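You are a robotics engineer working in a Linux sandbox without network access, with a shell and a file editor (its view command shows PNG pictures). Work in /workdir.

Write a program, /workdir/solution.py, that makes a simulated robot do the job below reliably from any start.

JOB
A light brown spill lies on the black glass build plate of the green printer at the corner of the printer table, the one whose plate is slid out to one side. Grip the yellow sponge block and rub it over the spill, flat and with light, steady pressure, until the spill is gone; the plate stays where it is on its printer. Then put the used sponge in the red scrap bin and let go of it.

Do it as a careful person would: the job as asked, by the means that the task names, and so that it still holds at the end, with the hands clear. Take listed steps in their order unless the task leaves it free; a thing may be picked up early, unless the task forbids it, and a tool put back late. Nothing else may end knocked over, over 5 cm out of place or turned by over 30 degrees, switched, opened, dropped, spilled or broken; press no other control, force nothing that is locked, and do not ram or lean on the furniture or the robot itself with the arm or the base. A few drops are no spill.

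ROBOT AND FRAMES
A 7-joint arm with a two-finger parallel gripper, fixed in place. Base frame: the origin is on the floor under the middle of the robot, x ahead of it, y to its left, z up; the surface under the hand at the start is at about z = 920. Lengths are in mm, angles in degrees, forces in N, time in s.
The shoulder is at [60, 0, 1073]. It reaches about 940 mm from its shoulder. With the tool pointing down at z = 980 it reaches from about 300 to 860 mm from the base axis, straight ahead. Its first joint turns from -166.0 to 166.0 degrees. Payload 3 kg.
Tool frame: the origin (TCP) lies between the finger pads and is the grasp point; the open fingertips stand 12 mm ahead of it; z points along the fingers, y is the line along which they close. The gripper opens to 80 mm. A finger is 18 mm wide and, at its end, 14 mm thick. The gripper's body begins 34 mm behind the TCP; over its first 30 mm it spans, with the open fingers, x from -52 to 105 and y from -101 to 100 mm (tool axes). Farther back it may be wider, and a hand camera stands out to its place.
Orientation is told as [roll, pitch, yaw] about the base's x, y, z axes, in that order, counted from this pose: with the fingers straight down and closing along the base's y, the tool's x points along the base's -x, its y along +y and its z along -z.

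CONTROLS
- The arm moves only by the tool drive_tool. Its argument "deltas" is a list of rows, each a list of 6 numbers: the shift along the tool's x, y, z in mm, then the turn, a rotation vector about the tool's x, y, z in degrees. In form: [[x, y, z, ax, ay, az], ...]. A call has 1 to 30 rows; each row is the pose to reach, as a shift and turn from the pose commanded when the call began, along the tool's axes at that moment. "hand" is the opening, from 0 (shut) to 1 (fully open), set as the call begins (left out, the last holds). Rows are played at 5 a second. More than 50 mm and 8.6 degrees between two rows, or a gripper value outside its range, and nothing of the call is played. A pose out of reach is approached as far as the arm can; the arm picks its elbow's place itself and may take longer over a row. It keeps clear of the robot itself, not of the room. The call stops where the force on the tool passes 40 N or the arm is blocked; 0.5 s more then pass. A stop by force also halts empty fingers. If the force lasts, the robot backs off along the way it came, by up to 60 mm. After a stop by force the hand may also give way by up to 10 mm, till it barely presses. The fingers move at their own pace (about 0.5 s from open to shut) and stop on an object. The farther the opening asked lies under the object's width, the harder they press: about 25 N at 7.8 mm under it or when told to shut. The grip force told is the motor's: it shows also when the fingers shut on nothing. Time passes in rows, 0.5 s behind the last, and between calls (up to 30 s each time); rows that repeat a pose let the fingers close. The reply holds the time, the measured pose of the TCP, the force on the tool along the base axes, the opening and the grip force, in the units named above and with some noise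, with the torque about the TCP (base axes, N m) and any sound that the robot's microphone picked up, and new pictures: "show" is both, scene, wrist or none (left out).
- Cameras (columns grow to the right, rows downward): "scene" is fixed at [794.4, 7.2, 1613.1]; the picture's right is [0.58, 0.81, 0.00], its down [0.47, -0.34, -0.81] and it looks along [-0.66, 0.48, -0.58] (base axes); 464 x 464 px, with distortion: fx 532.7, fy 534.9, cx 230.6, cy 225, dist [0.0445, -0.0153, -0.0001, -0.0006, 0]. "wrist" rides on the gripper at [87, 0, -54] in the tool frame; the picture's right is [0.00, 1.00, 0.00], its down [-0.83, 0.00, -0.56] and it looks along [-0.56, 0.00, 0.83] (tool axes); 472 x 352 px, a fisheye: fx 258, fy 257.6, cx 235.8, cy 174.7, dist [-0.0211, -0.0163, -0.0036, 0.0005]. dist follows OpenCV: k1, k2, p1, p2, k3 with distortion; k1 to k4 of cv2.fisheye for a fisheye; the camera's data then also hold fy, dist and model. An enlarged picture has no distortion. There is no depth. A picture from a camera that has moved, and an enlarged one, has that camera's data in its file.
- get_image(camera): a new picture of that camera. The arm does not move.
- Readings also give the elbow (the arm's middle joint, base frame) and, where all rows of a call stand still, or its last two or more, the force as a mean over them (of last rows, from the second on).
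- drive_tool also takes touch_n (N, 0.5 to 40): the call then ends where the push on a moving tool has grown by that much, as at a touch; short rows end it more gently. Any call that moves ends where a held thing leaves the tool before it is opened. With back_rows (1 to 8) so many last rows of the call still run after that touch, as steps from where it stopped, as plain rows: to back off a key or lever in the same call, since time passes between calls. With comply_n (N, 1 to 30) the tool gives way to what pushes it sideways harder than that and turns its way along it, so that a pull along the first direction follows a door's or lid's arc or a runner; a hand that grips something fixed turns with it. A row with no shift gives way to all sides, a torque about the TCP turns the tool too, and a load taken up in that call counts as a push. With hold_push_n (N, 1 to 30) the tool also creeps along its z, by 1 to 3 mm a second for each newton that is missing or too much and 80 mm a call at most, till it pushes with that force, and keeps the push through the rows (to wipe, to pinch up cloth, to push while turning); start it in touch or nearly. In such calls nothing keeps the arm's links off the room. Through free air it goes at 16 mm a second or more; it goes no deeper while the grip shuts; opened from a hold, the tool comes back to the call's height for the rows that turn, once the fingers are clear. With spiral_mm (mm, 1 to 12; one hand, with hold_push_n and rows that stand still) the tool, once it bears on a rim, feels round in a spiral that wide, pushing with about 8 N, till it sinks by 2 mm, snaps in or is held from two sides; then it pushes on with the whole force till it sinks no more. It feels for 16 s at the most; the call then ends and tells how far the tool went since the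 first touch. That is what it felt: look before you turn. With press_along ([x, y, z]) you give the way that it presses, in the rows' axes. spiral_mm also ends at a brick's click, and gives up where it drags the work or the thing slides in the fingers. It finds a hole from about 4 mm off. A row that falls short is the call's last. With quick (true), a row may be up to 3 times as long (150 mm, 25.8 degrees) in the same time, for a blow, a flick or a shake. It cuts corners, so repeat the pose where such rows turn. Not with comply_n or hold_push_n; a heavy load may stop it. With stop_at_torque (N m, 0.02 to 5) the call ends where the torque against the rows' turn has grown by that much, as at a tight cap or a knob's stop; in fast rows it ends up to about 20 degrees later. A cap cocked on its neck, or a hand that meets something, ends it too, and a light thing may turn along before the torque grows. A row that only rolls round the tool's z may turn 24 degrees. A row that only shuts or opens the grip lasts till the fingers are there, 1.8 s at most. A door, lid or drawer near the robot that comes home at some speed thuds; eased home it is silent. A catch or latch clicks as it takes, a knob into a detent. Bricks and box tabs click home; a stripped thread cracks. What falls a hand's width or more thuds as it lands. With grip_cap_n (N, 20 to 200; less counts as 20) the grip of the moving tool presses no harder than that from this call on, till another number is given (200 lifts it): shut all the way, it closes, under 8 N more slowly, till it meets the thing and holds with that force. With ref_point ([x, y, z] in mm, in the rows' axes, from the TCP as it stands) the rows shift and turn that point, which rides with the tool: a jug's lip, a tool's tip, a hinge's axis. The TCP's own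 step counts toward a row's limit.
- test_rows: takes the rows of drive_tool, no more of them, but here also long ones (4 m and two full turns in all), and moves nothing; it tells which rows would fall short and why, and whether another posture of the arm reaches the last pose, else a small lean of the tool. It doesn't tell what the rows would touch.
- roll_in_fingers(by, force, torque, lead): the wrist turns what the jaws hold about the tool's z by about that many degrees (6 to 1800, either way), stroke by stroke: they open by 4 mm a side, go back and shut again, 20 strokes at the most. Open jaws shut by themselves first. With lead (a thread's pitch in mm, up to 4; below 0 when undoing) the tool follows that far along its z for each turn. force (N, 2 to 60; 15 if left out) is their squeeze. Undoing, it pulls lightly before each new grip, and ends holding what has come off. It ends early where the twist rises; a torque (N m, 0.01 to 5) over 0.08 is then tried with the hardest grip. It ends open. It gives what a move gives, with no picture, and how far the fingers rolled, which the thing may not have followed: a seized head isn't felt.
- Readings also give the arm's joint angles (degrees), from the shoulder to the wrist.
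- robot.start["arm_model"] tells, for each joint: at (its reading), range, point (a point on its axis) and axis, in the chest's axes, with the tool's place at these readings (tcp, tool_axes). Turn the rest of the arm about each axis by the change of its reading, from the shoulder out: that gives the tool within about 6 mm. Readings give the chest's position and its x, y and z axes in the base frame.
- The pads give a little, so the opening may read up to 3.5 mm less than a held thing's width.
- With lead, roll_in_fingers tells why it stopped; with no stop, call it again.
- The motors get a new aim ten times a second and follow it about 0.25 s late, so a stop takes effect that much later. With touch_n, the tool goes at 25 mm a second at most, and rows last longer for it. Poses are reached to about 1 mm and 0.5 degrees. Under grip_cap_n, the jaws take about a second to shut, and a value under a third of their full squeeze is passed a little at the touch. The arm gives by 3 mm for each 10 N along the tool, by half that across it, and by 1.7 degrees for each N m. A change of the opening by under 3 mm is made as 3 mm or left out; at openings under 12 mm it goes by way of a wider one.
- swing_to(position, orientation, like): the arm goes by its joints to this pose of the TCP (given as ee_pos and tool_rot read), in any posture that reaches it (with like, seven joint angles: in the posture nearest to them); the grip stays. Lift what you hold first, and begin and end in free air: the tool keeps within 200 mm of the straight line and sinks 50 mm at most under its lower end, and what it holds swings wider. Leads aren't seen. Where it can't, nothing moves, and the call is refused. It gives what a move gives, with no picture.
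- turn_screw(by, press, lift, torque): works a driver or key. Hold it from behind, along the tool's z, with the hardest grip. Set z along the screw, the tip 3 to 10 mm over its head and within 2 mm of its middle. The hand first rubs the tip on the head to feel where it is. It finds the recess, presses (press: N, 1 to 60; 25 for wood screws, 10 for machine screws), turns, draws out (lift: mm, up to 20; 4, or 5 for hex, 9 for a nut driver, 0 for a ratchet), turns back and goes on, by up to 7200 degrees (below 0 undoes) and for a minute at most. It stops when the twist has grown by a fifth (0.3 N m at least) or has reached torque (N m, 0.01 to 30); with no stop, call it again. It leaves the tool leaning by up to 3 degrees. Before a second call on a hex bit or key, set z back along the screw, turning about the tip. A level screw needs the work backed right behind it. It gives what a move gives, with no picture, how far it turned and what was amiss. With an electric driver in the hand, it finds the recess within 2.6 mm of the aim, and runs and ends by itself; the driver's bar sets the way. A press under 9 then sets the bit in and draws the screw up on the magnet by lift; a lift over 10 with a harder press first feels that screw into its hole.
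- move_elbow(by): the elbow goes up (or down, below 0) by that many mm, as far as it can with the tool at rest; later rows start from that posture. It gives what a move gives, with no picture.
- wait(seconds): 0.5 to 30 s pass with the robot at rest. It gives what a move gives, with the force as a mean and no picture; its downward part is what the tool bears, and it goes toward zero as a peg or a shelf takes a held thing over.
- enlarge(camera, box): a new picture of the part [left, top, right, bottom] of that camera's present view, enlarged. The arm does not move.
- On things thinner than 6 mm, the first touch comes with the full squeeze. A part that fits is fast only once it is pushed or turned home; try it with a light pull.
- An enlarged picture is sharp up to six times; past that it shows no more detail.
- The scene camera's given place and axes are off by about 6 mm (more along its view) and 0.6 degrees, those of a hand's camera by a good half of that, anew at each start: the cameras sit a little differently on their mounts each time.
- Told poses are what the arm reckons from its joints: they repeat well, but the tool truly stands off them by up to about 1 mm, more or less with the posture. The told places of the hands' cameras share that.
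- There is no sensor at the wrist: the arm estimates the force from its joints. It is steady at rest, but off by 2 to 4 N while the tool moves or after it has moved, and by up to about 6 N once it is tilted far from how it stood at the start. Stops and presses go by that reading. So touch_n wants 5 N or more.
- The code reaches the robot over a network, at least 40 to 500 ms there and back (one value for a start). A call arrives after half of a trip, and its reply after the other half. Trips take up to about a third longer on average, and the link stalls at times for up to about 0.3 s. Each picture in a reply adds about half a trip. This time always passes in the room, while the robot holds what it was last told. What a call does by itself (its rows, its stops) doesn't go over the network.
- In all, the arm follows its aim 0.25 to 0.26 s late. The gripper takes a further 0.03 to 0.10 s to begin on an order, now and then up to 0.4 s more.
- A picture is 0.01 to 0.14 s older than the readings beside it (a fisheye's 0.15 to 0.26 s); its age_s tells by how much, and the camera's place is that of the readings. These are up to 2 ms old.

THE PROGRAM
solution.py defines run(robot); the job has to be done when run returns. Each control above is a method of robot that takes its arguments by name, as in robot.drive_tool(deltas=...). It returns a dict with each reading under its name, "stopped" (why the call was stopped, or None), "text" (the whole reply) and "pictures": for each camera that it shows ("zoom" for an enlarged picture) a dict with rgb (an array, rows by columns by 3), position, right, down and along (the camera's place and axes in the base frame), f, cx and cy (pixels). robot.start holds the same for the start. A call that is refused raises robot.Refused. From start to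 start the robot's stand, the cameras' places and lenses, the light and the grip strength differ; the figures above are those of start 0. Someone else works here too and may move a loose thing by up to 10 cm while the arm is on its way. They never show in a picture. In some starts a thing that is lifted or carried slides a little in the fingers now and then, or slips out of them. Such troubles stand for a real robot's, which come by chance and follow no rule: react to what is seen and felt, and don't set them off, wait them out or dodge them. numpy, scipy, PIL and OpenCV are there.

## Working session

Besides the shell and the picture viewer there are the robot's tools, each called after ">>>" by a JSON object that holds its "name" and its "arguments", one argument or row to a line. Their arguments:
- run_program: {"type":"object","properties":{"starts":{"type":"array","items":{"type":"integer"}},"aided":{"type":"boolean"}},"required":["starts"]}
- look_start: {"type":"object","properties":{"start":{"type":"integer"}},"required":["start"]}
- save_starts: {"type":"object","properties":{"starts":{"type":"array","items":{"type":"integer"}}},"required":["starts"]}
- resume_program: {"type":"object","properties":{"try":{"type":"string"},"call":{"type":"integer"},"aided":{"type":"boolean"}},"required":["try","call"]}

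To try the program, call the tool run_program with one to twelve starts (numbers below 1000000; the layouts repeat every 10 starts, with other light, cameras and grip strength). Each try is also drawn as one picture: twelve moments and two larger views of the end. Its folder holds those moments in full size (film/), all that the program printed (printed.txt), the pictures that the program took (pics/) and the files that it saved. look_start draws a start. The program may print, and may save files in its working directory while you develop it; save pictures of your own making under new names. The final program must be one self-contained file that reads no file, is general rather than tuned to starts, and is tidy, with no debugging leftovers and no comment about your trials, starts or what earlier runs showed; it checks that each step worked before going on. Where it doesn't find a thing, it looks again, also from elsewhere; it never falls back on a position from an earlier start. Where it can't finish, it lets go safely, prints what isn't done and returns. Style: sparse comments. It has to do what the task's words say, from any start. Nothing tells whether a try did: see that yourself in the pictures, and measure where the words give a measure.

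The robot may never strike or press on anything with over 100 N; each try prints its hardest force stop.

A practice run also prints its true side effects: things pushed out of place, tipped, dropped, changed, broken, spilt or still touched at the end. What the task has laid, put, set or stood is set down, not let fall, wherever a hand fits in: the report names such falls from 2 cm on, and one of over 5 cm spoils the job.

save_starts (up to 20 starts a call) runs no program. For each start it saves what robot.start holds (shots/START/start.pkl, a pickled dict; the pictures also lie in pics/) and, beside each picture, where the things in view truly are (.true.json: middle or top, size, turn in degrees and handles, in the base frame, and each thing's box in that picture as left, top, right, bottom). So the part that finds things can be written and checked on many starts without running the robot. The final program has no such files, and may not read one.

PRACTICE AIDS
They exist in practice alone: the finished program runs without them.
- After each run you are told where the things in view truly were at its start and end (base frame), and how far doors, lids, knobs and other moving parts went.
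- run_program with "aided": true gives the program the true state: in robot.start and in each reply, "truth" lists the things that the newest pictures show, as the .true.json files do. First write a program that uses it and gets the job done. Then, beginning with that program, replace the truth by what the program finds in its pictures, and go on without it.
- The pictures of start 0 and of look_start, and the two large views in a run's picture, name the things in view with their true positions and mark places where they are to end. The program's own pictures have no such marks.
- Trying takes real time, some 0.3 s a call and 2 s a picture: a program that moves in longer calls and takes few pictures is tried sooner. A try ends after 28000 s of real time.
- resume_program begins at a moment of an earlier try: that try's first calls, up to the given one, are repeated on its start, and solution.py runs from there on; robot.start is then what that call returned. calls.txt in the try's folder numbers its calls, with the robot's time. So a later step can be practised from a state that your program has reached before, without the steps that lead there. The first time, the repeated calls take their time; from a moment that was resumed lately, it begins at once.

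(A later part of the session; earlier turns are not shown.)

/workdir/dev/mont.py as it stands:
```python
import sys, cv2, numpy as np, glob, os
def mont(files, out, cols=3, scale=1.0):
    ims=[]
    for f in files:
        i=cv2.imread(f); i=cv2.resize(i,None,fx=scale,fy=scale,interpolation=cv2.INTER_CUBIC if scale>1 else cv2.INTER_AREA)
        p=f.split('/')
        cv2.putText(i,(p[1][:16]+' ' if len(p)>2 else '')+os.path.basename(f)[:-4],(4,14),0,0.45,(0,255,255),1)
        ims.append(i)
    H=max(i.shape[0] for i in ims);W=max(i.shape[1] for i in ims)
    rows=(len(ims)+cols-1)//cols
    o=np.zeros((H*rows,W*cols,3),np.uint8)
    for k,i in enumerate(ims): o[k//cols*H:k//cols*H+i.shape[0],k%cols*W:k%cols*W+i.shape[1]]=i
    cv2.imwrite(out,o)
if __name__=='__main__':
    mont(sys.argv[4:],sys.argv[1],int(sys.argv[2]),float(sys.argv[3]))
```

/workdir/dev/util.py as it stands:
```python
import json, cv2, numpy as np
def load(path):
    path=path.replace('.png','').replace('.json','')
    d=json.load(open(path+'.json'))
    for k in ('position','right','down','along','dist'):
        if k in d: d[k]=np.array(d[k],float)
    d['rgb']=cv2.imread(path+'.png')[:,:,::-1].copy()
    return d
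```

```bash
cd /workdir/dev; cat p1.py p2.py
```

```text
"""Wipe the spill off the printer's build plate with the sponge, then put the sponge in the scrap bin.

A pose is [x, y, z, yaw, lean]. With a positive lean the fingers point ahead along the yaw
and the hand camera trails on the low side.
"""
from collections import namedtuple
from itertools import combinations, product

import cv2
import numpy as np
from scipy.optimize import least_squares
from scipy.spatial.transform import Rotation

TABLE = 920.0
SHOULDER = np.array([60.0, 0.0, 1073.0])
ARM_SPAN = 712.0  # from the shoulder to the wrist centre
SPONGE = (76.0, 48.0, 27.0)
BIN = (204.0, 188.0, 70.0)
PAD_TIPS = np.array([[9, -44, 8], [9, 44, 8]])  # of the wide open fingers, in the tool frame
PALM = 34.0  # from the TCP back to the gripper's body
OPEN, SHUT = 70.0, 40.0  # finger openings around and on the sponge; a harder grip would bend it
GRIP_HEIGHT = 22.0  # of the TCP over the sponge's underside
LEAN = 30.0  # gains reach on the table and keeps the wrist out of the printer's frame
SQUASH = 4.6  # of the sponge while rubbing: 3 to 4 N
EDGE_GAIN = 3.2  # picture rows that the held sponge's edge moves for each mm of squash

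# hue from, hue to, least saturation, least value
YELLOW = (20, 36, 140, 55)
RED = (170, 7, 140, 30)
BROWN = (8, 19, 78, 65)
BLUE = (97, 114, 80, 60)

Box = namedtuple("Box", "xy yaw size floor match", defaults=(TABLE, 1.0))
Pool = namedtuple("Pool", "eye ray area outline")


class Trouble(Exception):
    """A step that cannot be finished."""


class Unseen(Trouble):
    """A thing that no picture shows."""


class Stopped(Trouble):
    """A move that ended early."""


class Slipped(Trouble):
    """The sponge has left the fingers or shifted in them."""


# Geometry

def heading(angle):
    return np.array([np.cos(np.radians(angle)), np.sin(np.radians(angle))])


def turned(xy, angle):
    c, s = heading(angle)
    return np.asarray(xy, float) @ np.array([[c, s], [-s, c]])


def wrap(angle, period=360.0):
    return (angle + period / 2) % period - period / 2


def azimuth(xy):
    return np.degrees(np.arctan2(xy[1] - SHOULDER[1], xy[0] - SHOULDER[0]))


def radius(xy):
    return np.linalg.norm(xy[:2] - SHOULDER[:2])


def box_distance(points, box, corner=4.0):
    """Signed distance in plan from points to the outline of a box."""
    d = np.abs(turned(points - box.xy, -box.yaw)) - (np.array(box.size[:2]) / 2 - corner)
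    return np.linalg.norm(np.maximum(d, 0), axis=-1) + np.minimum(d.max(axis=-1), 0) - corner


def at_height(xy, z):
    return np.concatenate([xy, np.full((*np.shape(xy)[:-1], 1), z)], axis=-1)


# Cameras

def is_wrist(pic):
    return pic.get("model") == "fisheye"


def camera_axes(pic):
    return np.array([pic["right"], pic["down"], pic["along"]], float)


def rays(pic, pixels):
    matrix = np.array([[pic["f"], 0, pic["cx"]], [0, pic["fy"], pic["cy"]], [0, 0, 1]], float)
    undistort = cv2.fisheye.undistortPoints if is_wrist(pic) else cv2.undistortPoints
    flat = undistort(np.array(pixels, float).reshape(-1, 1, 2), matrix, np.array(pic["dist"], float))
    return at_height(flat[:, 0], 1.0) @ camera_axes(pic)


def on_level(pic, pixels, z):
    d, eye = rays(pic, pixels), np.array(pic["position"], float)
    return eye[:2] + d[:, :2] * (z - eye[2]) / np.minimum(d[:, 2:], -0.02)


def project(pic, points):
    x, y, z = np.moveaxis((points - np.array(pic["position"])) @ camera_axes(pic).T, -1, 0)
    r, k = np.maximum(np.hypot(x, y), 1e-9), pic["dist"]
    angle = np.minimum(np.arctan2(r, z), 1.2)
    if is_wrist(pic):
        s = angle * np.polyval([*k[3::-1], 1], angle ** 2)
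    else:
        s = np.tan(angle) * np.polyval([k[1], k[0], 1], np.minimum(np.tan(angle), 1) ** 2)
    return np.stack([pic["cx"] + pic["f"] * s * x / r, pic["cy"] + pic["fy"] * s * y / r], axis=-1)


def shifted(pic, shift):
    return {**pic, "position": pic["position"] + shift @ camera_axes(pic)} if is_wrist(pic) else pic


def sample(pic, image, points):
    """The values of an image at a grid of points in the room; zero outside the picture."""
    return cv2.remap(image.astype(np.float32), project(pic, points).astype(np.float32), None, cv2.INTER_LINEAR)


def hsv(pic):
    return cv2.split(cv2.cvtColor(cv2.GaussianBlur(pic["rgb"], (3, 3), 0), cv2.COLOR_RGB2HSV).astype(np.int16))


def coloured(pic, colour):
    first, last, saturation, value = colour
    h, s, v = hsv(pic)
    return ((h - first) % 180 <= (last - first) % 180) & (s >= saturation) & (v >= value)


def grown(mask, by):
    disc = cv2.getStructuringElement(cv2.MORPH_ELLIPSE, (2 * abs(by) + 1,) * 2)
    return (cv2.dilate if by > 0 else cv2.erode)(mask.astype(np.uint8), disc) > 0


def open_view(pic):
    """The pixels that show the room, not the picture's rim or the gripper."""
    rows, columns = np.indices(pic["rgb"].shape[:2])
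    view = np.pad(np.ones(np.subtract(rows.shape, 2), bool), 1)
    if is_wrist(pic):
        x, y = (columns - pic["cx"]) / pic["f"], (rows - pic["cy"]) / pic["fy"]
        view &= (np.hypot(x, y) < 0.95) & (y < 0.22)
    return view


def blobs(mask, least):
    count, labels, stats, _ = cv2.connectedComponentsWithStats(mask.astype(np.uint8))
    order = sorted(range(1, count), key=lambda i: -stats[i, cv2.CC_STAT_AREA])
    return [labels == i for i in order if stats[i, cv2.CC_STAT_AREA] >= least]


def contour(blob):
    return max(cv2.findContours(blob.astype(np.uint8), cv2.RETR_EXTERNAL, cv2.CHAIN_APPROX_NONE)[0], key=len)[:, 0]


def filled(pixels, shape):
    hull = cv2.convexHull(np.rint(pixels).astype(np.int32))
    return cv2.fillConvexPoly(np.zeros(shape, np.uint8), hull, 1) > 0


# Finding things

def see_camera_shift(pics, tips):
    """How far the hand camera sits off its told place, in its own axes, from the black finger pads.

    The pads stay dark in all pictures while the ground behind them changes. tips is their place in the first.
    """
    pics = [pic for pic in pics if is_wrist(pic)]
    value, seen = np.max([hsv(pic)[2] for pic in pics], axis=0), []
    for column, row in project(pics[0], tips).astype(int):
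        window = np.zeros(value.shape, bool)
        window[row - 30:row + 70, column - 50:column + 50] = True
        pads = blobs(grown(grown(window & (value < 0.45 * np.percentile(value[window], 70)), -2), 2), 500)
        if len(pics) < 3 or not pads:
            return None
        rows, columns = np.nonzero(pads[0])
        front = columns[rows < rows.min() + 14]
        top = pads[0][:, int(front.mean()) - 6:int(front.mean()) + 7].argmax(axis=0).mean()
        seen.append([front.mean(), top, len(front) / 14])
    seen = np.array(seen)
    fit = least_squares(lambda shift: (project(shifted(pics[0], shift), tips) - seen[:, :2]).ravel(), np.zeros(3))
    clean = np.allclose(seen[:, 2] / np.ptp(seen[:, 0]), 0.116, rtol=0.14) and np.abs(fit.fun).max() < 2.5
    return fit.x if clean else None


def fit_box(pic, blob, view, size, floor):
    """The upright box whose silhouette follows the blob's outer edge, as far as that is in view."""
    outline = contour(blob)
    hull = filled(outline, blob.shape)
    edge = outline[(grown(view, -3) & ~grown(hull, -5))[outline[:, 1], outline[:, 0]]]
    if len(edge) < max(20, 0.3 * len(contour(hull))):
        return None
    edge = edge[::len(edge) // 120 + 1]
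    levels = np.linspace(floor + 4, floor + size[2] - 1, 10)
    crossings = np.array([on_level(pic, edge, z) for z in levels])
    middle = on_level(pic, [np.argwhere(blob).mean(axis=0)[::-1]], levels.mean())[0]
    if radius(middle) > 1020:
        return None
    fits = [least_squares(lambda q: box_distance(crossings, Box(q[:2], q[2], size)).min(axis=0),
                          [*middle, yaw], loss="soft_l1", max_nfev=40) for yaw in (0, 45, 90, 135)]
    x, y, yaw = min(fits, key=lambda fit: fit.cost).x
    steps = np.linspace(-0.5, 0.5, 7)
    plan = turned(np.array(list(product(steps, steps))) * size[:2], yaw) + [x, y]
    model = filled(project(pic, np.vstack([at_height(plan, z) for z in levels[[0, -1]]])), blob.shape) & view
    seen = hull & view
    return Box(np.array([x, y]), yaw, size, floor, (model & seen).sum() / (model | seen).sum())


def best_box(boxes, least):
    return max((box for box in boxes if box and box.match >= least), key=lambda box: box.match, default=None)


def see_sponge(pic, floor=TABLE):
    view = open_view(pic)
    found = blobs(coloured(pic, YELLOW) & view, 120)[:4]
    return best_box([fit_box(pic, blob, view, SPONGE, floor) for blob in found], 0.84)


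def see_bin(pic):
    view = open_view(pic) & ~grown(coloured(pic, YELLOW), 3)
    found = blobs(coloured(pic, RED) & view, 1200)[:2]
    return best_box([fit_box(pic, blob, view, BIN, TABLE) for blob in found], 0.75)


def bin_in(pics):
    return best_box(map(see_bin, pics), 0)


def see_pools(pic):
    """Brown patches on a black ground. Area and outline are those on a level 1 mm under the camera."""
    _, saturation, value = hsv(pic)
    view, eye, pools = open_view(pic), np.array(pic["position"], float), []
    for blob in blobs(grown(grown(coloured(pic, BROWN) & view, -1), 1), 50):
        ring = grown(blob, 5) & ~grown(blob, 2)
        black = (value[ring] < 0.65 * np.median(value[blob])) & (saturation[ring] * value[ring] < 255 * 22)
        if black.mean() < 0.55 or not view[ring].all():
            continue
        outline = on_level(pic, contour(filled(contour(blob), blob.shape)), eye[2] - 1) - eye[:2]
        m = cv2.moments(outline.astype(np.float32))
        if m["m00"] > 0:
            pools.append(Pool(eye, np.array([m["m10"], m["m01"], -m["m00"]]) / m["m00"], m["m00"], outline))
    return pools


def spill_in(pics, slack=30):
    """The middle and outline of the largest patch on which two views agree, or None."""
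    matches = []
    for a, b in combinations([pool for pic in pics for pool in see_pools(pic)], 2):
        if np.linalg.norm(np.cross(a.ray, b.ray)) < 0.15 * np.linalg.norm(a.ray) * np.linalg.norm(b.ray):
            continue
        da, db = np.linalg.lstsq(np.column_stack([a.ray, -b.ray]), b.eye - a.eye, rcond=None)[0]
        pa, pb = a.eye + da * a.ray, b.eye + db * b.ray
        small, large = sorted([a.area * da ** 2, b.area * db ** 2])
        if (np.linalg.norm(pa - pb) < slack and TABLE + 20 < pa[2] < TABLE + 200 and radius(pa) < 900
                and min(da, db) > 0 and max(300, 0.6 * large) < small < 20000):
            outline = np.vstack([a.eye[:2] + da * a.outline, b.eye[:2] + db * b.outline])
            matches.append((small, (pa + pb) / 2, outline))
    return max(matches, key=lambda match: match[0])[1:] if matches else None


def held_edge(pic):
    """The picture row of the held sponge's near bottom edge, or None if the fingers are empty."""
    column, row = int(pic["cx"]), int(pic["cy"] + 0.36 * pic["fy"])
    between = np.s_[row - 12:row + 12, column - 25:column + 25]
    value = hsv(pic)[2]
    brighter_than_reflection = value > 0.62 * np.median(value[between])
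    for blob in blobs(coloured(pic, YELLOW) & brighter_than_reflection, 4000):
        if blob[between].mean() > 0.5:
            return np.sort(blob[:, column - 40:column + 40].argmax(axis=0))[20:-20].mean()
    return None


def grid(half, pitch=1.0):
    ticks = np.arange(-half, half + pitch, pitch)
    return np.stack(np.meshgrid(ticks, ticks, indexing="ij"), axis=-1)


def run_length(shares):
    return np.argmax(np.append(shares, 0) < 0.4)


class Plate:
    """The build plate, in axes at the spill: the first runs into the printer, the second to the left."""

    HALF = 130

    def __init__(self, pics, middle, outline):
        self.xy, self.z = middle[:2], middle[2]
        self.local = grid(self.HALF)
        values = [np.where(open_view(pic), hsv(pic)[2], 255) for pic in pics]
        self.yaw = max(azimuth(self.xy) + np.arange(-45, 45), key=lambda yaw: self.squareness(pics, values, yaw))
        spill = turned(outline - self.xy, -self.yaw)
        self.spill = np.array([spill.min(axis=0), spill.max(axis=0)])
        values = [self.flat(pic, value) for pic, value in zip(pics, values)]
        black = np.min(values, axis=0) < 0.45 * np.percentile(values[0], 75)
        black |= grown(filled(spill[:, ::-1] + self.HALF, black.shape), 4)
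        outer = run_length(black[self.HALF::-1, self.HALF - 40:self.HALF + 40].mean(axis=1))
        # Only the slid-out end of the plate stands out against the table.
        end = black[self.HALF - outer + 10:self.HALF - outer + 40].mean(axis=0)
        right, left = run_length(end[self.HALF::-1]), run_length(end[self.HALF:])
        self.edges = np.array([[-outer, -right], [self.spill[1, 0] + 25, left]])
        self.outlined = max(outer, right, left) < self.HALF and np.abs(self.edges - self.spill).min() > 10
        corners = self.edges + [[0, 0], [80, 0]]
        self.box = Box(self.xy + turned(corners.mean(axis=0), self.yaw), self.yaw, np.ptp(corners, axis=0))
        # Where the sponge's middle may go: inside the sides, and no deeper into the printer than the spill calls for.
        self.limits = np.array([[12 + self.spill[0, 0], 28 - right], [self.spill[1, 0] - 19, left - 28]])
        self.limits = np.array([np.minimum(self.limits[0], -8), np.maximum(self.limits[1], 8)])

    def flat(self, pic, image, yaw=None):
        plan = self.xy + turned(self.local, self.yaw if yaw is None else yaw)
        return sample(pic, image, at_height(plan, self.z))

    def squareness(self, pics, values, yaw):
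        """How well the outline of what is dark in all views lines up with axes at this yaw."""
        shade = np.log(np.max([self.flat(pic, value, yaw) for pic, value in zip(pics, values)], axis=0) + 20)
        shade = cv2.morphologyEx(shade, cv2.MORPH_CLOSE, cv2.getStructuringElement(cv2.MORPH_ELLIPSE, (13, 13)))
        inside = np.linalg.norm(self.local, axis=-1) < self.HALF
        return sum(np.sum((np.gradient(shade, axis=i) * inside).sum(axis=1 - i) ** 4) for i in (0, 1))

    def pose(self, local, z):
        return pose_at(self.xy + turned(local, self.yaw), z, self.yaw, LEAN)

    def hover(self, side=0):
        return self.pose(self.spill.mean(axis=0) + [-14, side], self.z + GRIP_HEIGHT + 75)

    def holds(self, xy):
        return box_distance(xy, self.box) < 0

    def is_clear(self, pose):
        """Whether a raised hand stays in front of the printer or well beside it."""
        inward, side = turned(pose[:2] - self.xy, -self.yaw)
        return inward < -70 or abs(side) > 260

    def plan_grip(self, sponge):
        skew = wrap(sponge.yaw - self.yaw, 180)
        spare = self.limits[1, 0] - turned(sponge.xy - self.xy, -self.yaw)[0]
        if abs(skew) > 35 or spare < -20:
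            return NO_PLAN
        pose = pose_at(sponge.xy + min(spare, 0) * heading(self.yaw + skew), self.z + GRIP_HEIGHT,
                       self.yaw + skew - np.clip(skew, -20, 20), LEAN)
        return Plan(0, "wipe" if spare > -5 else "fetch", [pose])

    def rub_range(self, dirt):
        """The least and greatest place of the sponge's middle for rubbing over these points."""
        low, high = dirt.min(axis=0), dirt.max(axis=0)
        sweep = np.maximum((high - low - SPONGE[:2]) / 2 + [12, 38], [4, 14])
        return np.clip([(low + high) / 2 - sweep, (low + high) / 2 + sweep], *self.limits)

    def residue(self, pic):
        """The points of the plate with brown film on them, or with beads, which also show in glare."""
        red, _, blue = cv2.split(cv2.GaussianBlur(pic["rgb"], (3, 3), 0).astype(np.float32))
        film = self.flat(pic, cv2.GaussianBlur(red - 1.7 * blue, (3, 3), 0)) > 20
        beads = cv2.morphologyEx(self.flat(pic, red - blue), cv2.MORPH_TOPHAT, np.ones((11, 11), np.uint8)) > 31
        view = open_view(pic) & ~grown(blobs(coloured(pic, YELLOW), 1)[0], 8)
        inside = ((self.local > self.edges[0] + [24, 7]) & (self.local < self.edges[1] - 7)).all(axis=-1)
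        found = (film | beads) & inside & (self.flat(pic, view) > 0.99)
        return self.local[sum(blobs(found, 4), np.zeros(found.shape, bool))]


class Clutter:
    """A plan of what stands on the table, from wrist pictures and from known low boxes, which may overhang.

    Other things are of unknown height, so they count as tall.
    """

    HALF, PITCH = 1150, 5.0

    def __init__(self, pics, boxes):
        self.plan = grid(self.HALF, self.PITCH)
        points = at_height(self.plan, TABLE)
        seen, bare, flat, low = np.zeros((4, *points.shape[:2]), bool)
        for pic in pics:
            _, saturation, value = hsv(pic)
            view, dark = open_view(pic), value < 60
            plain = (saturation < 85) & ~dark
            seam = dark & ~grown(grown(dark, -2), 2)
            passable = plain | seam | grown(coloured(pic, BLUE) | coloured(pic, YELLOW), 2)
            red = [filled(contour(blob), view.shape) for blob in blobs(coloured(pic, RED) & view, 1200)]
            bin_ = grown(sum(red, np.zeros_like(view)), 4)
            for layer, mask in ((seen, view), (bare, plain), (flat, passable), (low, bin_)):
                layer |= sample(pic, mask & view, points) > 0.5
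        self.to_tall = self.distances(seen & ~flat & ~low)
        known = np.min([box_distance(self.plan, box) for box in boxes], axis=0) < 5
        self.to_any = self.distances(known | (seen & ~flat))
        self.to_covered = self.distances(known | ~bare)

    def distances(self, mask):
        kept = sum(blobs(mask, 6), np.zeros(mask.shape, bool))
        return self.PITCH * cv2.distanceTransform((~kept).astype(np.uint8), cv2.DIST_L2, 5)

    def gaps(self, points):
        i, j = np.rint((np.clip(points[:, :2], -self.HALF, self.HALF) + self.HALF) / self.PITCH).astype(int).T
        return np.where(points[:, 2] > TABLE + BIN[2] + 10, self.to_tall[i, j], self.to_any[i, j])

    def merit(self, pose, opening):
        """Higher with more room around the hand and the wrist; minus infinity where the hand cannot go."""
        hand, wrist = self.gaps(hand_points(pose, opening)).min(), self.gaps(wrist_points(pose)).min()
        if min(hand, wrist) < 8 or not reachable(pose):
            return -np.inf
        return min(hand, 35) + 0.8 * min(wrist, 50)

    def parking(self, landmarks, grip):
        """A pose like the grip, on the barest place between things known to stand on the table."""
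        between = filled((landmarks[:, ::-1] + self.HALF) / self.PITCH, self.to_any.shape)
        reach = np.linalg.norm(self.plan - SHOULDER[:2], axis=-1)
        room = np.where(between & (reach > 480) & (reach < 730), self.to_covered, 0)
        xy = self.plan[np.unravel_index(room.argmax(), room.shape)]
        poses = [pose_at(xy, TABLE + GRIP_HEIGHT, azimuth(xy) + turn, grip[4]) for turn in (0, -25, 25)]
        pose = max(poses, key=lambda pose: self.merit(pose, OPEN))
        if room.max() < 60 or self.merit(pose, OPEN) == -np.inf:
            raise Trouble("there is no free place to set the sponge down")
        return pose


# The arm's shape and reach

def pose_at(xy, z, yaw, lean):
    """A pose with its yaw counted the way the last joint can turn."""
    middle = azimuth(xy) + 45
    return np.array([*xy, z, middle + wrap(yaw - middle), lean], float)


def raised(pose, by, back=0.0):
    return pose + [*(-back * heading(azimuth(pose))), by, 0, 0]


def tool_axes(yaw, lean, roll=0.0):
    return Rotation.from_euler("xyz", [roll, -lean, yaw], degrees=True).as_matrix() * [-1, 1, -1]


def hand_points(pose, opening):
    tips = product((-9, 9), (-opening / 2 - 12, opening / 2 + 12), [12])
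    body = product((-26, 26), (-101, -60, -20, 20, 60, 101), (-PALM, -100))
    camera = product((70, 105), (-22, 22), [-42])
    return pose[:3] + np.array([*tips, *body, *camera, (-52, 0, -PALM), (125, 0, -75)]) @ tool_axes(*pose[3:]).T


def wrist_points(pose):
    """The wrist centre, then the outside of the forearm, which bulges to the left."""
    along = tool_axes(*pose[3:])[:, 2]
    flange = pose[:3] - 207 * along
    left = np.cross(flange - SHOULDER, along)
    left /= np.linalg.norm(left)
    centre = flange - 88 * np.cross(along, left)
    back = (SHOULDER - centre) / np.linalg.norm(SHOULDER - centre)
    return np.array([*np.linspace(centre, centre + 130 * left, 9), centre + 110 * (left + back)])


def reachable(pose):
    return (250 < np.linalg.norm(wrist_points(pose)[0] - SHOULDER) < ARM_SPAN
            and -100 < pose[3] - azimuth(pose) < 190)


# Ways to take the sponge

Plan = namedtuple("Plan", "merit kind poses")
NO_PLAN = Plan(-np.inf, None, [])


def best_plan(plans):
    return max([NO_PLAN, *plans], key=lambda plan: plan.merit)


def plan_grip(sponge, clutter):
    """A grip across the sponge's width: fit to "wipe" with if centred at the full lean, else only to "fetch" it."""
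    plans = []
    skew_cost = {0: 0, 8: 3.2, 22: 200}
    for turn, skew, shift, lean in product((0, 180), (-22, -8, 0, 8, 22), (0, 5, 15, 24), (0, 15, LEAN)):
        yaw = sponge.yaw + turn
        pose = pose_at(sponge.xy - shift * heading(yaw), sponge.floor + GRIP_HEIGHT, yaw + skew, lean)
        merit = clutter.merit(pose, OPEN) - skew_cost[abs(skew)] - 0.6 * shift - 0.03 * abs(pose[3] - azimuth(pose))
        centred = shift <= 5 and abs(skew) <= 8 and lean == LEAN
        plans.append(Plan(merit, "wipe", [pose]) if centred else Plan(merit - 12, "fetch", [pose]))
    return best_plan(plans)


def plan_turn(sponge, clutter, deeper=0.0):
    """A sponge lying crosswise at the limit of reach is too long for the fingers and too far for a turned hand.

    The shut fingers draw one of its ends nearer, on an arc about the point on which it pivots.
    """
    crosswise = wrap(sponge.yaw + 90 - azimuth(sponge.xy), 180)
    away, plans = azimuth(sponge.xy) + crosswise, []
    for side, turn in product((-1, 1), (25, 35, 45, 55, 70)):
        if abs(crosswise - side * turn) < abs(crosswise) + 15 or abs(crosswise) > 60:
            continue
        pivot = sponge.xy + turned([27, side * 20], away)
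        angles = -side * np.linspace(0, turn, 9)
        swing = angles[-1] + 4 * side
        after = sponge._replace(xy=pivot + turned(sponge.xy - pivot, swing), yaw=sponge.yaw + swing)
        outlook = max(plan_grip(after, clutter).merit, min(turn, 55) - 100)
        for near, first, last in product((6, 12, 18), (0, 15), (15, 30, 45)):
            start, tip = (sponge.xy + turned([deeper - near, -side * end], away) for end in (64, 51))
            arc = [pivot + turned(tip - pivot, angle) for angle in angles]
            tips = [start, *arc, pivot + turned(start - pivot, angles[-1])]
            yaws = azimuth(start) + side * np.linspace(first, last, len(tips))
            path = [pose_at(xy - 6 * heading(yaw), sponge.floor + 21, yaw, LEAN) for xy, yaw in zip(tips, yaws)]
            room = min(clutter.merit(pose, 0) for pose in path)
            merit = min(room, outlook) + 0.2 * (room + outlook) - 0.4 * near - 0.1 * last - 35
            plans.append(Plan(merit, "turn", path))
    return best_plan(plans)
```

```bash
cd /workdir; cat dev/log.py; cat dev/sum2.sh; cat solution.py | head -60; ls runs | tail -20; ls shots
```

```text
_drive, _picture = Arm.drive, Arm.picture
_lines = []
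def _d(self, rows, **o):
    s = _drive(self, rows, **o)
    _lines.append(f"{len(rows)} to {np.round(rows[-1], 1).tolist()} off {np.round(self.pose - rows[-1], 1).tolist()} Fz {self.lift_force} {o or ''} {s or ''}")
    return s
def _p(self, cam):
    p = _picture(self, cam)
    _lines.append(f"   pic {cam} edge {held_edge(p) if cam == 'wrist' else ''}")
    return p
Arm.drive, Arm.picture = _d, _p
_plate = Plate.__init__
def _pl(self, *a):
    _plate(self, *a)
    _lines.append(f"PLATE {self.xy.round(1)} {self.z:.1f} {self.yaw:.1f} spill {self.spill.ravel().round()} edges {self.edges.ravel().round()} rub {self.rub_range(self.spill).ravel().round()} lim {self.limits.ravel().round()}")
Plate.__init__ = _pl
_res = Plate.residue
def _r(self, pic):
    r = _res(self, pic); _lines.append(f"RESIDUE {len(r)} {r.mean(0).round() if len(r) else ''}"); return r
Plate.residue = _r
_reach = Job.reach_for
def _rf(self, s, plan):
    _lines.append(f"PLAN {plan.kind} {plan.merit:.0f} sponge {s.xy.round(1)} {s.yaw % 180:.1f} {s.floor} {s.match:.2f}"); return _reach(self, s, plan)
Job.reach_for = _rf
_run = run
def run(robot):
    try:
        _run(robot)
    finally:
        open("log.txt", "w").write("\n".join(_lines) + "\n")
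_cal = Job.calibrate
def _c(self):
    r = _cal(self); _lines.append(f"SHIFT {self.arm.camera_shift.round(1)} pics {len(r)}"); return r
Job.calibrate = _c
_find = Job.find
def _f(self, name, see, pics):
    n = len(pics); r = _find(self, name, see, pics)
    if len(pics) > n: _lines.append(f"FIND {name} +{(len(pics) - n) // 2}")
    return r
Job.find = _f
_sv = Job.survey_plate
def _s(self, pics):
    n = sum("pic wrist" in l for l in _lines); r = _sv(self, pics)
    _lines.append(f"SURVEY {sum('pic wrist' in l for l in _lines) - n}"); return r
Job.survey_plate = _s
_feel = Job.feel_plate
def _fe(self, place):
    z = _feel(self, place); _lines.append(f"FEEL {z:.1f}"); return z
Job.feel_plate = _fe
_lb = Job.locate_bin
def _l(self):
    _lb(self); _lines.append(f"BIN {self.bin.xy.round()} {self.bin.match:.2f}")
Job.locate_bin = _l
#!/bin/bash
for d in /workdir/runs/$1_start*; do echo -n "$(basename $d | sed 's/.*start//'): "; grep -E "^(SHIFT|FIND|SURVEY|PLATE|PLAN|RESIDUE|FEEL|BIN)|stopped" $d/log.txt | sed -E "s/PLATE.*\] ([0-9.]+ [0-9.]+) spill.*/P \1/; s/PLAN ([a-z]+ -?[0-9]+).*/\1/; s/RESIDUE ([0-9]+).*/R\1/; s/SHIFT.*pics/cal/; s/FIND pair.*//; s/ +/ /g; s/\.\]/]/g; s/\. / /g" | cut -c1-90 | tr '\n' ';'; grep -E "^30 to" $d/log.txt | awk '{for(i=1;i<=NF;i++) if($i=="Fz") {s+=$(i+1);n++}} END{printf " F %.1f\n", s/n}'; done
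"""Wipe the spill off the printer's build plate with the sponge, then put the sponge in the scrap bin.

A pose is [x, y, z, yaw, lean]. With a positive lean the fingers point ahead along the yaw
and the hand camera trails on the low side.
"""
from collections import namedtuple
from itertools import combinations, product

import cv2
import numpy as np
from scipy.optimize import least_squares
from scipy.spatial.transform import Rotation

TABLE = 920.0
SHOULDER = np.array([60.0, 0.0, 1073.0])
ARM_SPAN = 712.0  # from the shoulder to the wrist centre
SPONGE = (76.0, 48.0, 27.0)
BIN = (204.0, 188.0, 70.0)
PAD_TIPS = np.array([[9, -44, 8], [9, 44, 8]])  # of the wide open fingers, in the tool frame
PALM = 34.0  # from the TCP back to the gripper's body
OPEN, SHUT = 70.0, 40.0  # finger openings around and on the sponge; a harder grip would bend it
GRIP_HEIGHT = 22.0  # of the TCP over the sponge's underside
LEAN = 30.0  # gains reach on the table and keeps the wrist out of the printer's frame
SQUASH = 4.6  # of the sponge while rubbing: 3 to 4 N
EDGE_GAIN = 3.2  # picture rows that the held sponge's edge moves for each mm of squash

# hue from, hue to, least saturation, least value
YELLOW = (20, 36, 140, 55)
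RED = (170, 7, 140, 30)
BROWN = (8, 19, 78, 65)
BLUE = (97, 114, 80, 60)

Box = namedtuple("Box", "xy yaw size floor match", defaults=(TABLE, 1.0))
Pool = namedtuple("Pool", "eye ray area outline")


class Trouble(Exception):
    """A step that cannot be finished."""


class Unseen(Trouble):
    """A thing that no picture shows."""


class Stopped(Trouble):
    """A move that ended early."""


class Slipped(Trouble):
    """The sponge has left the fingers or shifted in them."""


# Geometry

def heading(angle):
    return np.array([np.cos(np.radians(angle)), np.sin(np.radians(angle))])


def turned(xy, angle):
    c, s = heading(angle)
021_start615
021_start63
021_start77773
021_start90106
021_start999999
022_start40
022_start41
022_start42
022_start43
022_start44
022_start45
022_start46
022_start47
022_start48
022_start49
022_start50
022_start53
024_start46
026_start18
026_start46
0
1
10
100
101
102
103
104
105
106
107
108
109
11
110
111
112
113
114
115
116
117
118
119
12
13
14
15
16
17
18
19
2
3
4
46
5
6
7
8
9
```

```bash
cd /workdir; sed -n '860,$p' solution.py; for d in runs/024_start46 runs/026_start46 runs/026_start18; do echo == $d; ls $d; cat $d/printed.txt | cut -c1-400; done; python3 - <<'E'
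import pickle,glob
import numpy as np
for p in sorted(glob.glob('shots/*/start.pkl'),key=lambda s:int(s.split('/')[1])):
    s=pickle.load(open(p,'rb'))
    print(p.split('/')[1], np.round(s['ee_pos']), np.round(s['tool_rot']), np.round(s['joint angles']), np.round(s['elbow']))
E
```

```text
            print(f"Could not draw back: {trouble}")
    print("The spill is wiped up." if job.wiped else "Not done: the spill is not wiped up.")
    print("The sponge is in the scrap bin." if job.binned else "Not done: the sponge is not in the scrap bin.")

def run(robot):
    for b in (90, 55, 20, 105, 0, 90):
        p = Job.lookout(b)
        try:
            r = robot.swing_to(position=p[:3].tolist(), orientation=[0, -p[4], p[3]], like=[b, -25, 0, 115, 0, 85, 0])
            print(b, r["time"], r["ee_pos"], r["tool_rot"], r["joint angles"], r["stopped"])
        except robot.Refused as e:
            print(b, "refused", e)
== runs/024_start46
calls.txt
film
film.png
pics
printed.txt
solution.py
None time: 3.6
ee_pos: [-39.7, 392.5, 1273.1]
tool_rot: [0.0, -7.1, 45.7]
ft_force: [0.3, 0.9, 0.2]
torque: [-0.05, 0.25, 0.02]
gripper_width: 79.9
grip_force: 0.1
joint angles: [-14.8, -89.8, 33.3, 110.5, 62.6, 134.3, -4.2]
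elbow: [-233.9, 124.0, 1143.1]
out of reach, approached as far as the arm can: row 7 (row 7: the arm would meet the robot's body; short by 7.0 mm and 3.0 degrees)
joints allow a turn about the tool's z of: [20.0, 0.0]
chest position: [-0.0, -0.1, 1073.0]
chest axes: [[1.0, 0.0, 0.0], [0.0, 1.0, 0.0], [0.0, 0.0, 1.0]]
90 refused it found no way there; nothing moved
55 refused it found no way there; nothing moved
20 refused it found no way there; nothing moved
105 refused it found no way there; nothing moved
0 refused it found no way there; nothing moved
90 refused it found no way there; nothing moved
== runs/026_start46
film
film.png
pics
printed.txt
solution.py
90 refused it found no way there; nothing moved
55 refused it found no way there; nothing moved
20 refused it found no way there; nothing moved
105 refused it found no way there; nothing moved
0 refused it found no way there; nothing moved
90 refused it found no way there; nothing moved
== runs/026_start18
calls.txt
film
film.png
pics
printed.txt
solution.py
90 3.0 [59.8, 399.5, 1270.7] [0.0, -14.3, 90.1] [87.2, -36.7, 2.0, 127.9, 1.5, 74.5, -1.4] None
55 4.9 [289.4, 327.5, 1270.1] [0.2, -14.1, 54.8] [45.1, -36.8, 6.8, 127.8, 5.4, 74.9, -4.5] None
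20 6.7 [435.8, 136.2, 1270.1] [0.1, -14.1, 20.2] [13.8, -36.7, 4.2, 127.9, 3.4, 74.6, -3.2] None
105 10.0 [-43.8, 386.1, 1269.8] [-0.1, -13.8, 104.8] [101.7, -36.4, 2.4, 127.7, 1.7, 74.9, -1.3] None
0 13.9 [460.1, -0.1, 1270.3] [-0.2, -14.0, 0.0] [-11.4, -36.9, 8.0, 127.7, 5.9, 74.9, -5.2] None
90 17.5 [60.1, 400.2, 1269.5] [-0.3, -14.0, 90.1] [87.0, -36.5, 2.2, 127.9, 1.3, 74.6, -1.3] None
0 [  83.  392. 1193.] [ 0.  0. -0.] [ 67. -32.  15. 130.   8.  80.  79.] [   3.  -82. 1384.]
1 [ 280.  258. 1215.] [0. 0. 0.] [ 45. -40.   3. 134.   2.  86.  47.] [ -42.  -94. 1369.]
2 [ 412.  216. 1240.] [0. 0. 0.] [ 27. -26.   3. 120.   1.  86.  30.] [ 1.000e+00 -2.500e+01  1.393e+03]
3 [ 341.  168. 1257.] [0. 0. 0.] [ 23. -40.   5. 128.   3.  92.  27.] [ -75.  -48. 1367.]
4 [  28.  470. 1191.] [0. 0. 0.] [ 41. -24.  44. 118.  17.  80.  80.] [ -35.   -6. 1386.]
5 [  91.  530. 1216.] [0. 0. 0.] [ 73.  -6.  12. 104.   1.  82.  86.] [  57.   51. 1396.]
6 [ 435.  298. 1183.] [0. 0. 0.] [ 36. -15.   2. 118.   0.  76.  38.] [5.7e+01 1.0e+00 1.4e+03]
7 [ 387.  274. 1256.] [0. 0. 0.] [ 36. -23.   3. 115.   1.  88.  39.] [  18.  -26. 1396.]
8 [ -73.  396. 1257.] [0. 0. 0.] [ 84. -26.  19. 116.   8.  89. 100.] [  26.  -68. 1391.]
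9 [-138.  465. 1242.] [0. 0. 0.] [ 84. -11.  26. 104.   5.  86. 109.] [  25.   16. 1397.]
10 [ -46.  454. 1211.] [0. 0. 0.] [ 74. -19.  24. 116.   8.  81.  96.] [  19.  -22. 1396.]
11 [ 228.  511. 1192.] [0. 0. 0.] [ 71.  -4.   0. 106.   0.  78.  72.] [  78.   55. 1395.]
12 [  -4.  445. 1269.] [0. 0. 0.] [ 47. -26.  39. 109.  16.  92.  83.] [ -35.  -24. 1385.]
13 [ 274.  393. 1273.] [ 0.  0. -0.] [ 59. -19.   2. 109.   1.  90.  61.] [  44.  -20. 1399.]
14 [  72.  450. 1265.] [0. 0. 0.] [ 63. -20.  20. 110.   7.  89.  82.] [  18.  -20. 1396.]
15 [ 373.  266. 1237.] [0. 0. 0.] [ 36. -26.   3. 121.   2.  85.  39.] [   3.  -35. 1393.]
16 [ 396.  394. 1214.] [0. 0. 0.] [ 48.  -8.   1. 107.   0.  81.  49.] [  83.   29. 1397.]
17 [ 273.  400. 1266.] [0. 0. 0.] [ 59. -18.   2. 110.   1.  89.  61.] [  47.  -17. 1399.]
18 [ -93.  517. 1214.] [0. 0. 0.] [ 22. -20.  73. 102.  20.  85.  92.] [ -51.   41. 1378.]
19 [ 194.  471. 1181.] [0. 0. 0.] [ 73. -13.   1. 117.   0.  76.  74.] [  61.    9. 1399.]
46 [-142.  385. 1276.] [ 0. -0.  0.] [ 39. -44.  50. 108.  33. 102.  87.] [-121.  -66. 1337.]
100 [ 366.  147. 1186.] [-0.  0.  0.] [ 21. -40.   4. 138.   2.  82.  23.] [ -73.  -45. 1368.]
101 [ 400.   93. 1181.] [0. 0. 0.] [ 13. -38.   2. 138.   1.  80.  14.] [ -66.  -26. 1373.]
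102 [ 203.  522. 1214.] [0. 0. 0.] [ 72.  -4.   2. 102.   0.  82.  75.] [  75.   59. 1394.]
103 [ 372.  235. 1245.] [0. 0. 0.] [ 32. -30.   4. 123.   2.  87.  35.] [ -16.  -41. 1388.]
104 [ 268.  404. 1234.] [-0.  0.  0.] [ 60. -19.   2. 115.   1.  84.  62.] [  45.  -20. 1399.]
105 [ 445.  249. 1250.] [0. 0. 0.] [ 30. -18.   2. 111.   1.  86.  32.] [  43.   -6. 1399.]
106 [ 314.  413. 1174.] [0. 0. 0.] [ 57. -14.   2. 119.   0.  75.  58.] [  61.    5. 1400.]
107 [  53.  415. 1223.] [0. 0. 0.] [ 64. -28.  21. 122.  10.  84.  82.] [  -2.  -60. 1388.]
108 [ 140.  421. 1175.] [0. 0. 0.] [ 76. -24.   2. 128.   1.  76.  78.] [  44.  -50. 1395.]
109 [ 433.  330. 1273.] [ 0. -0.  0.] [ 40. -10.   2. 100.   0.  90.  41.] [  78.   18. 1399.]
110 [ 336.  347. 1218.] [0. 0. 0.] [ 49. -21.   2. 119.   1.  82.  51.] [  34.  -27. 1397.]
111 [ 393.  209. 1206.] [-0.  0.  0.] [ 28. -30.   3. 128.   1.  82.  31.] [ -19.  -38. 1388.]
112 [ 434.  312. 1170.] [0. 0. 0.] [ 38. -13.   2. 119.   0.  75.  40.] [  64.    6. 1400.]
113 [ 227.  512. 1200.] [0. 0. 0.] [ 72.  -4.   0. 105.   0.  80.  72.] [  78.   55. 1394.]
114 [ 155.  460. 1191.] [0. 0. 0.] [ 76. -16.   2. 119.   0.  78.  78.] [  55.  -10. 1399.]
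115 [  36.  529. 1170.] [ 0.  0. -0.] [ 69.  -6.  22. 111.   2.  75.  91.] [  45.   49. 1396.]
116 [  90.  449. 1254.] [0. 0. 0.] [ 66. -20.  16. 112.   6.  87.  81.] [  25.  -23. 1397.]
117 [ 185.  528. 1261.] [0. 0. 0.] [77. -2.  0. 93.  0. 89. 77.] [  76.   68. 1392.]
118 [ 344.  319. 1210.] [ 0.  0. -0.] [ 45. -24.   2. 123.   1.  81.  48.] [  20.  -35. 1395.]
119 [ 107.  425. 1232.] [0. 0. 0.] [ 74. -24.   8. 119.   3.  84.  81.] [  34.  -48. 1395.]
```

```bash
cd /workdir; cat runs/022_start46/log.txt | cut -c1-250; cat runs/022_start46/printed.txt; ls runs/022_start46 runs/022_start46/film; cat dev/fk.py | head -60
```

```text
3 to [-141.9, 385.4, 1276.0, 0.0, 0.1] off [0.0, 0.0, 0.0, 0.0, 0.0] Fz 0.1 {'hand': 1.0} 
   pic wrist edge None
   pic scene edge 
13 to [60.0, 400.0, 1270.0, 90.0, 14.0] off [-99.7, -7.4, 3.2, -44.4, -7.0] Fz 0.3  
   pic wrist edge None
   pic scene edge 
10 to [289.4, 327.7, 1270.0, 55.0, 14.0] off [-329.5, 64.8, 3.2, -9.5, -7.0] Fz 0.6  
   pic wrist edge None
   pic scene edge 
FIND pair of finger pads +2
SHIFT [ 3.4  0.5 -2.1] pics 6
7 to [60.0, 400.0, 1270.0, 90.0, 14.0] off [-100.1, -7.5, 3.2, -44.5, -7.0] Fz 0.8  
   pic wrist edge None
   pic scene edge 
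10 to [289.4, 327.7, 1270.0, 55.0, 14.0] off [-329.5, 64.8, 3.2, -9.5, -7.0] Fz 0.7  
   pic wrist edge None
   pic scene edge 
15 to [435.9, 136.8, 1270.0, 20.0, 14.0] off [-476.0, 255.7, 3.2, 25.5, -7.0] Fz 0.7  
   pic wrist edge None
   pic scene edge 
8 to [-43.5, 386.4, 1270.0, 105.0, 14.0] off [2.2, 3.1, 1.3, -31.7, -3.6] Fz 1.6  
   pic wrist edge None
   pic scene edge 
19 to [460.0, 0.0, 1270.0, 0.0, 14.0] off [-501.3, 389.5, 1.4, 73.3, -3.6] Fz 1.6  
   pic wrist edge None
   pic scene edge 
Stopped: the spill is nowhere to be seen
Not done: the spill is not wiped up.
Not done: the sponge is not in the scrap bin.
runs/022_start46:
calls.txt
film
film.png
log.txt
pics
printed.txt
solution.py

runs/022_start46/film:
00_0s.png
01_2s.png
02_8s.png
03_8s.png
04_10s.png
05_13s.png
06_15s.png
07_18s.png
08_21s.png
09_21s.png
10_24s.png
11_24s.png
import pickle, sys, numpy as np
sys.path.insert(0,'dev')
from sol import *
from util import load
np.set_printoptions(precision=2,suppress=True,linewidth=200)
M=pickle.load(open('shots/0/start.pkl','rb'))['arm_model']
def fk(q):
    P=np.array(M['point']+[M['tcp']]); A=np.array(M['axis'])
    for i in range(7):
        R=Rotation.from_rotvec(A[i]*(q[i]-M['at'][i]),degrees=True).as_matrix()
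        P[i+1:]=(P[i+1:]-P[i])@R.T+P[i]; A[i+1:]=A[i+1:]@R.T
    return P+[0,0,1073],A
if __name__=='__main__':
    P,A=fk([78.6, 45.6, 14.1, 81.8, -3.7, 24.2, -14.0]); print(P,A[5])
    pose=np.array([57.7,817.1,941.8,102.9,30.4]); print(wrist_points(pose))
    z=load('runs/015_start39/pics/032_scene')
    for k in (0,85,110,130,150): print(k,P[4]+k*A[5],project(z,P[4]+k*A[5])*1.7)
    import glob
    for d in ('014_start39','014_start33','014_start29','014_start36'):
        Pc=[load(f) for f in sorted(glob.glob(f'runs/{d}/pics/*wrist.png'))]
        i=[k for k,p in enumerate(Pc) if abs(p['position'][1]-690)<30 and p['position'][2]>1160][0]
        c=Clutter(Pc[i-1:i+1]); print(d,c.gaps(np.array([P[4]+k*A[5] for k in (0,85,130)])), c.gaps(wrist_points(pose)))
    im=np.dstack([(c.to_tall==0),(c.to_any==0),(c.to_covered==0)]).astype(np.uint8)*255
    for p in [P[4],P[4]+130*A[5],[-54,630]]: cv2.circle(im,(int((p[1]+1150)/5),int((p[0]+1150)/5)),1,(0,255,0),-1)
    cv2.imwrite('/tmp/m.png',cv2.resize(im[160:330,290:460],None,fx=5,fy=5,interpolation=0))
```

View /workdir/runs/022_start46/film.png

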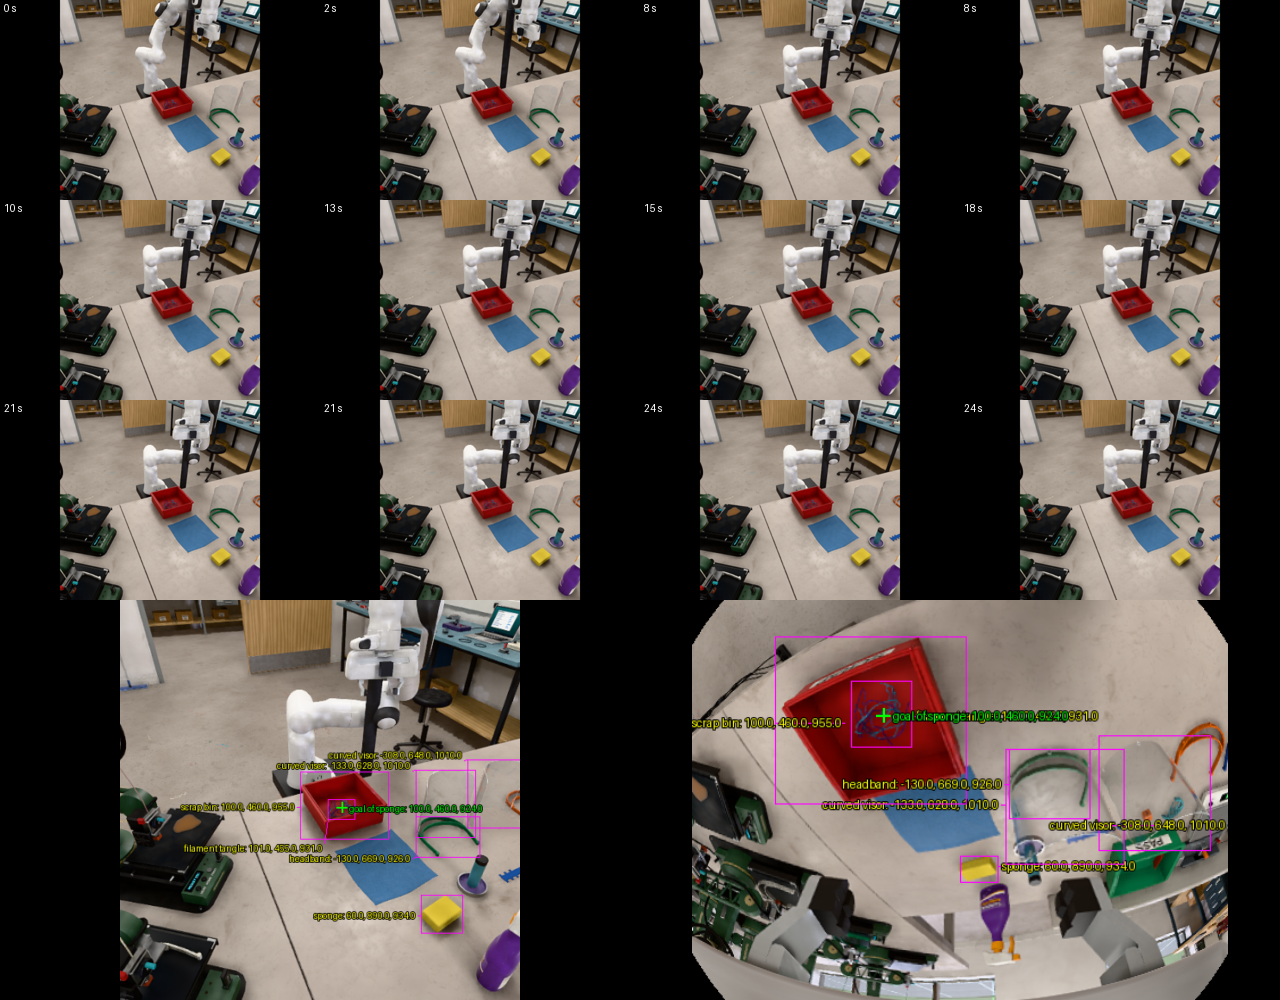

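```bash
cd /workdir; ls shots/46 shots/46/pics; python3 dev/mont.py /tmp/m.png 3 1.3 shots/46/pics/000_scene.png shots/18/pics/000_scene.png shots/9/pics/000_scene.png runs/022_start46/film/02_8s.png shots/0/pics/000_scene.png shots/2/pics/000_scene.png
```

```text
shots/46:
pics
start.pkl

shots/46/pics:
000_scene.json
000_scene.png
000_scene.true.json
000_wrist.json
000_wrist.png
000_wrist.true.json
```

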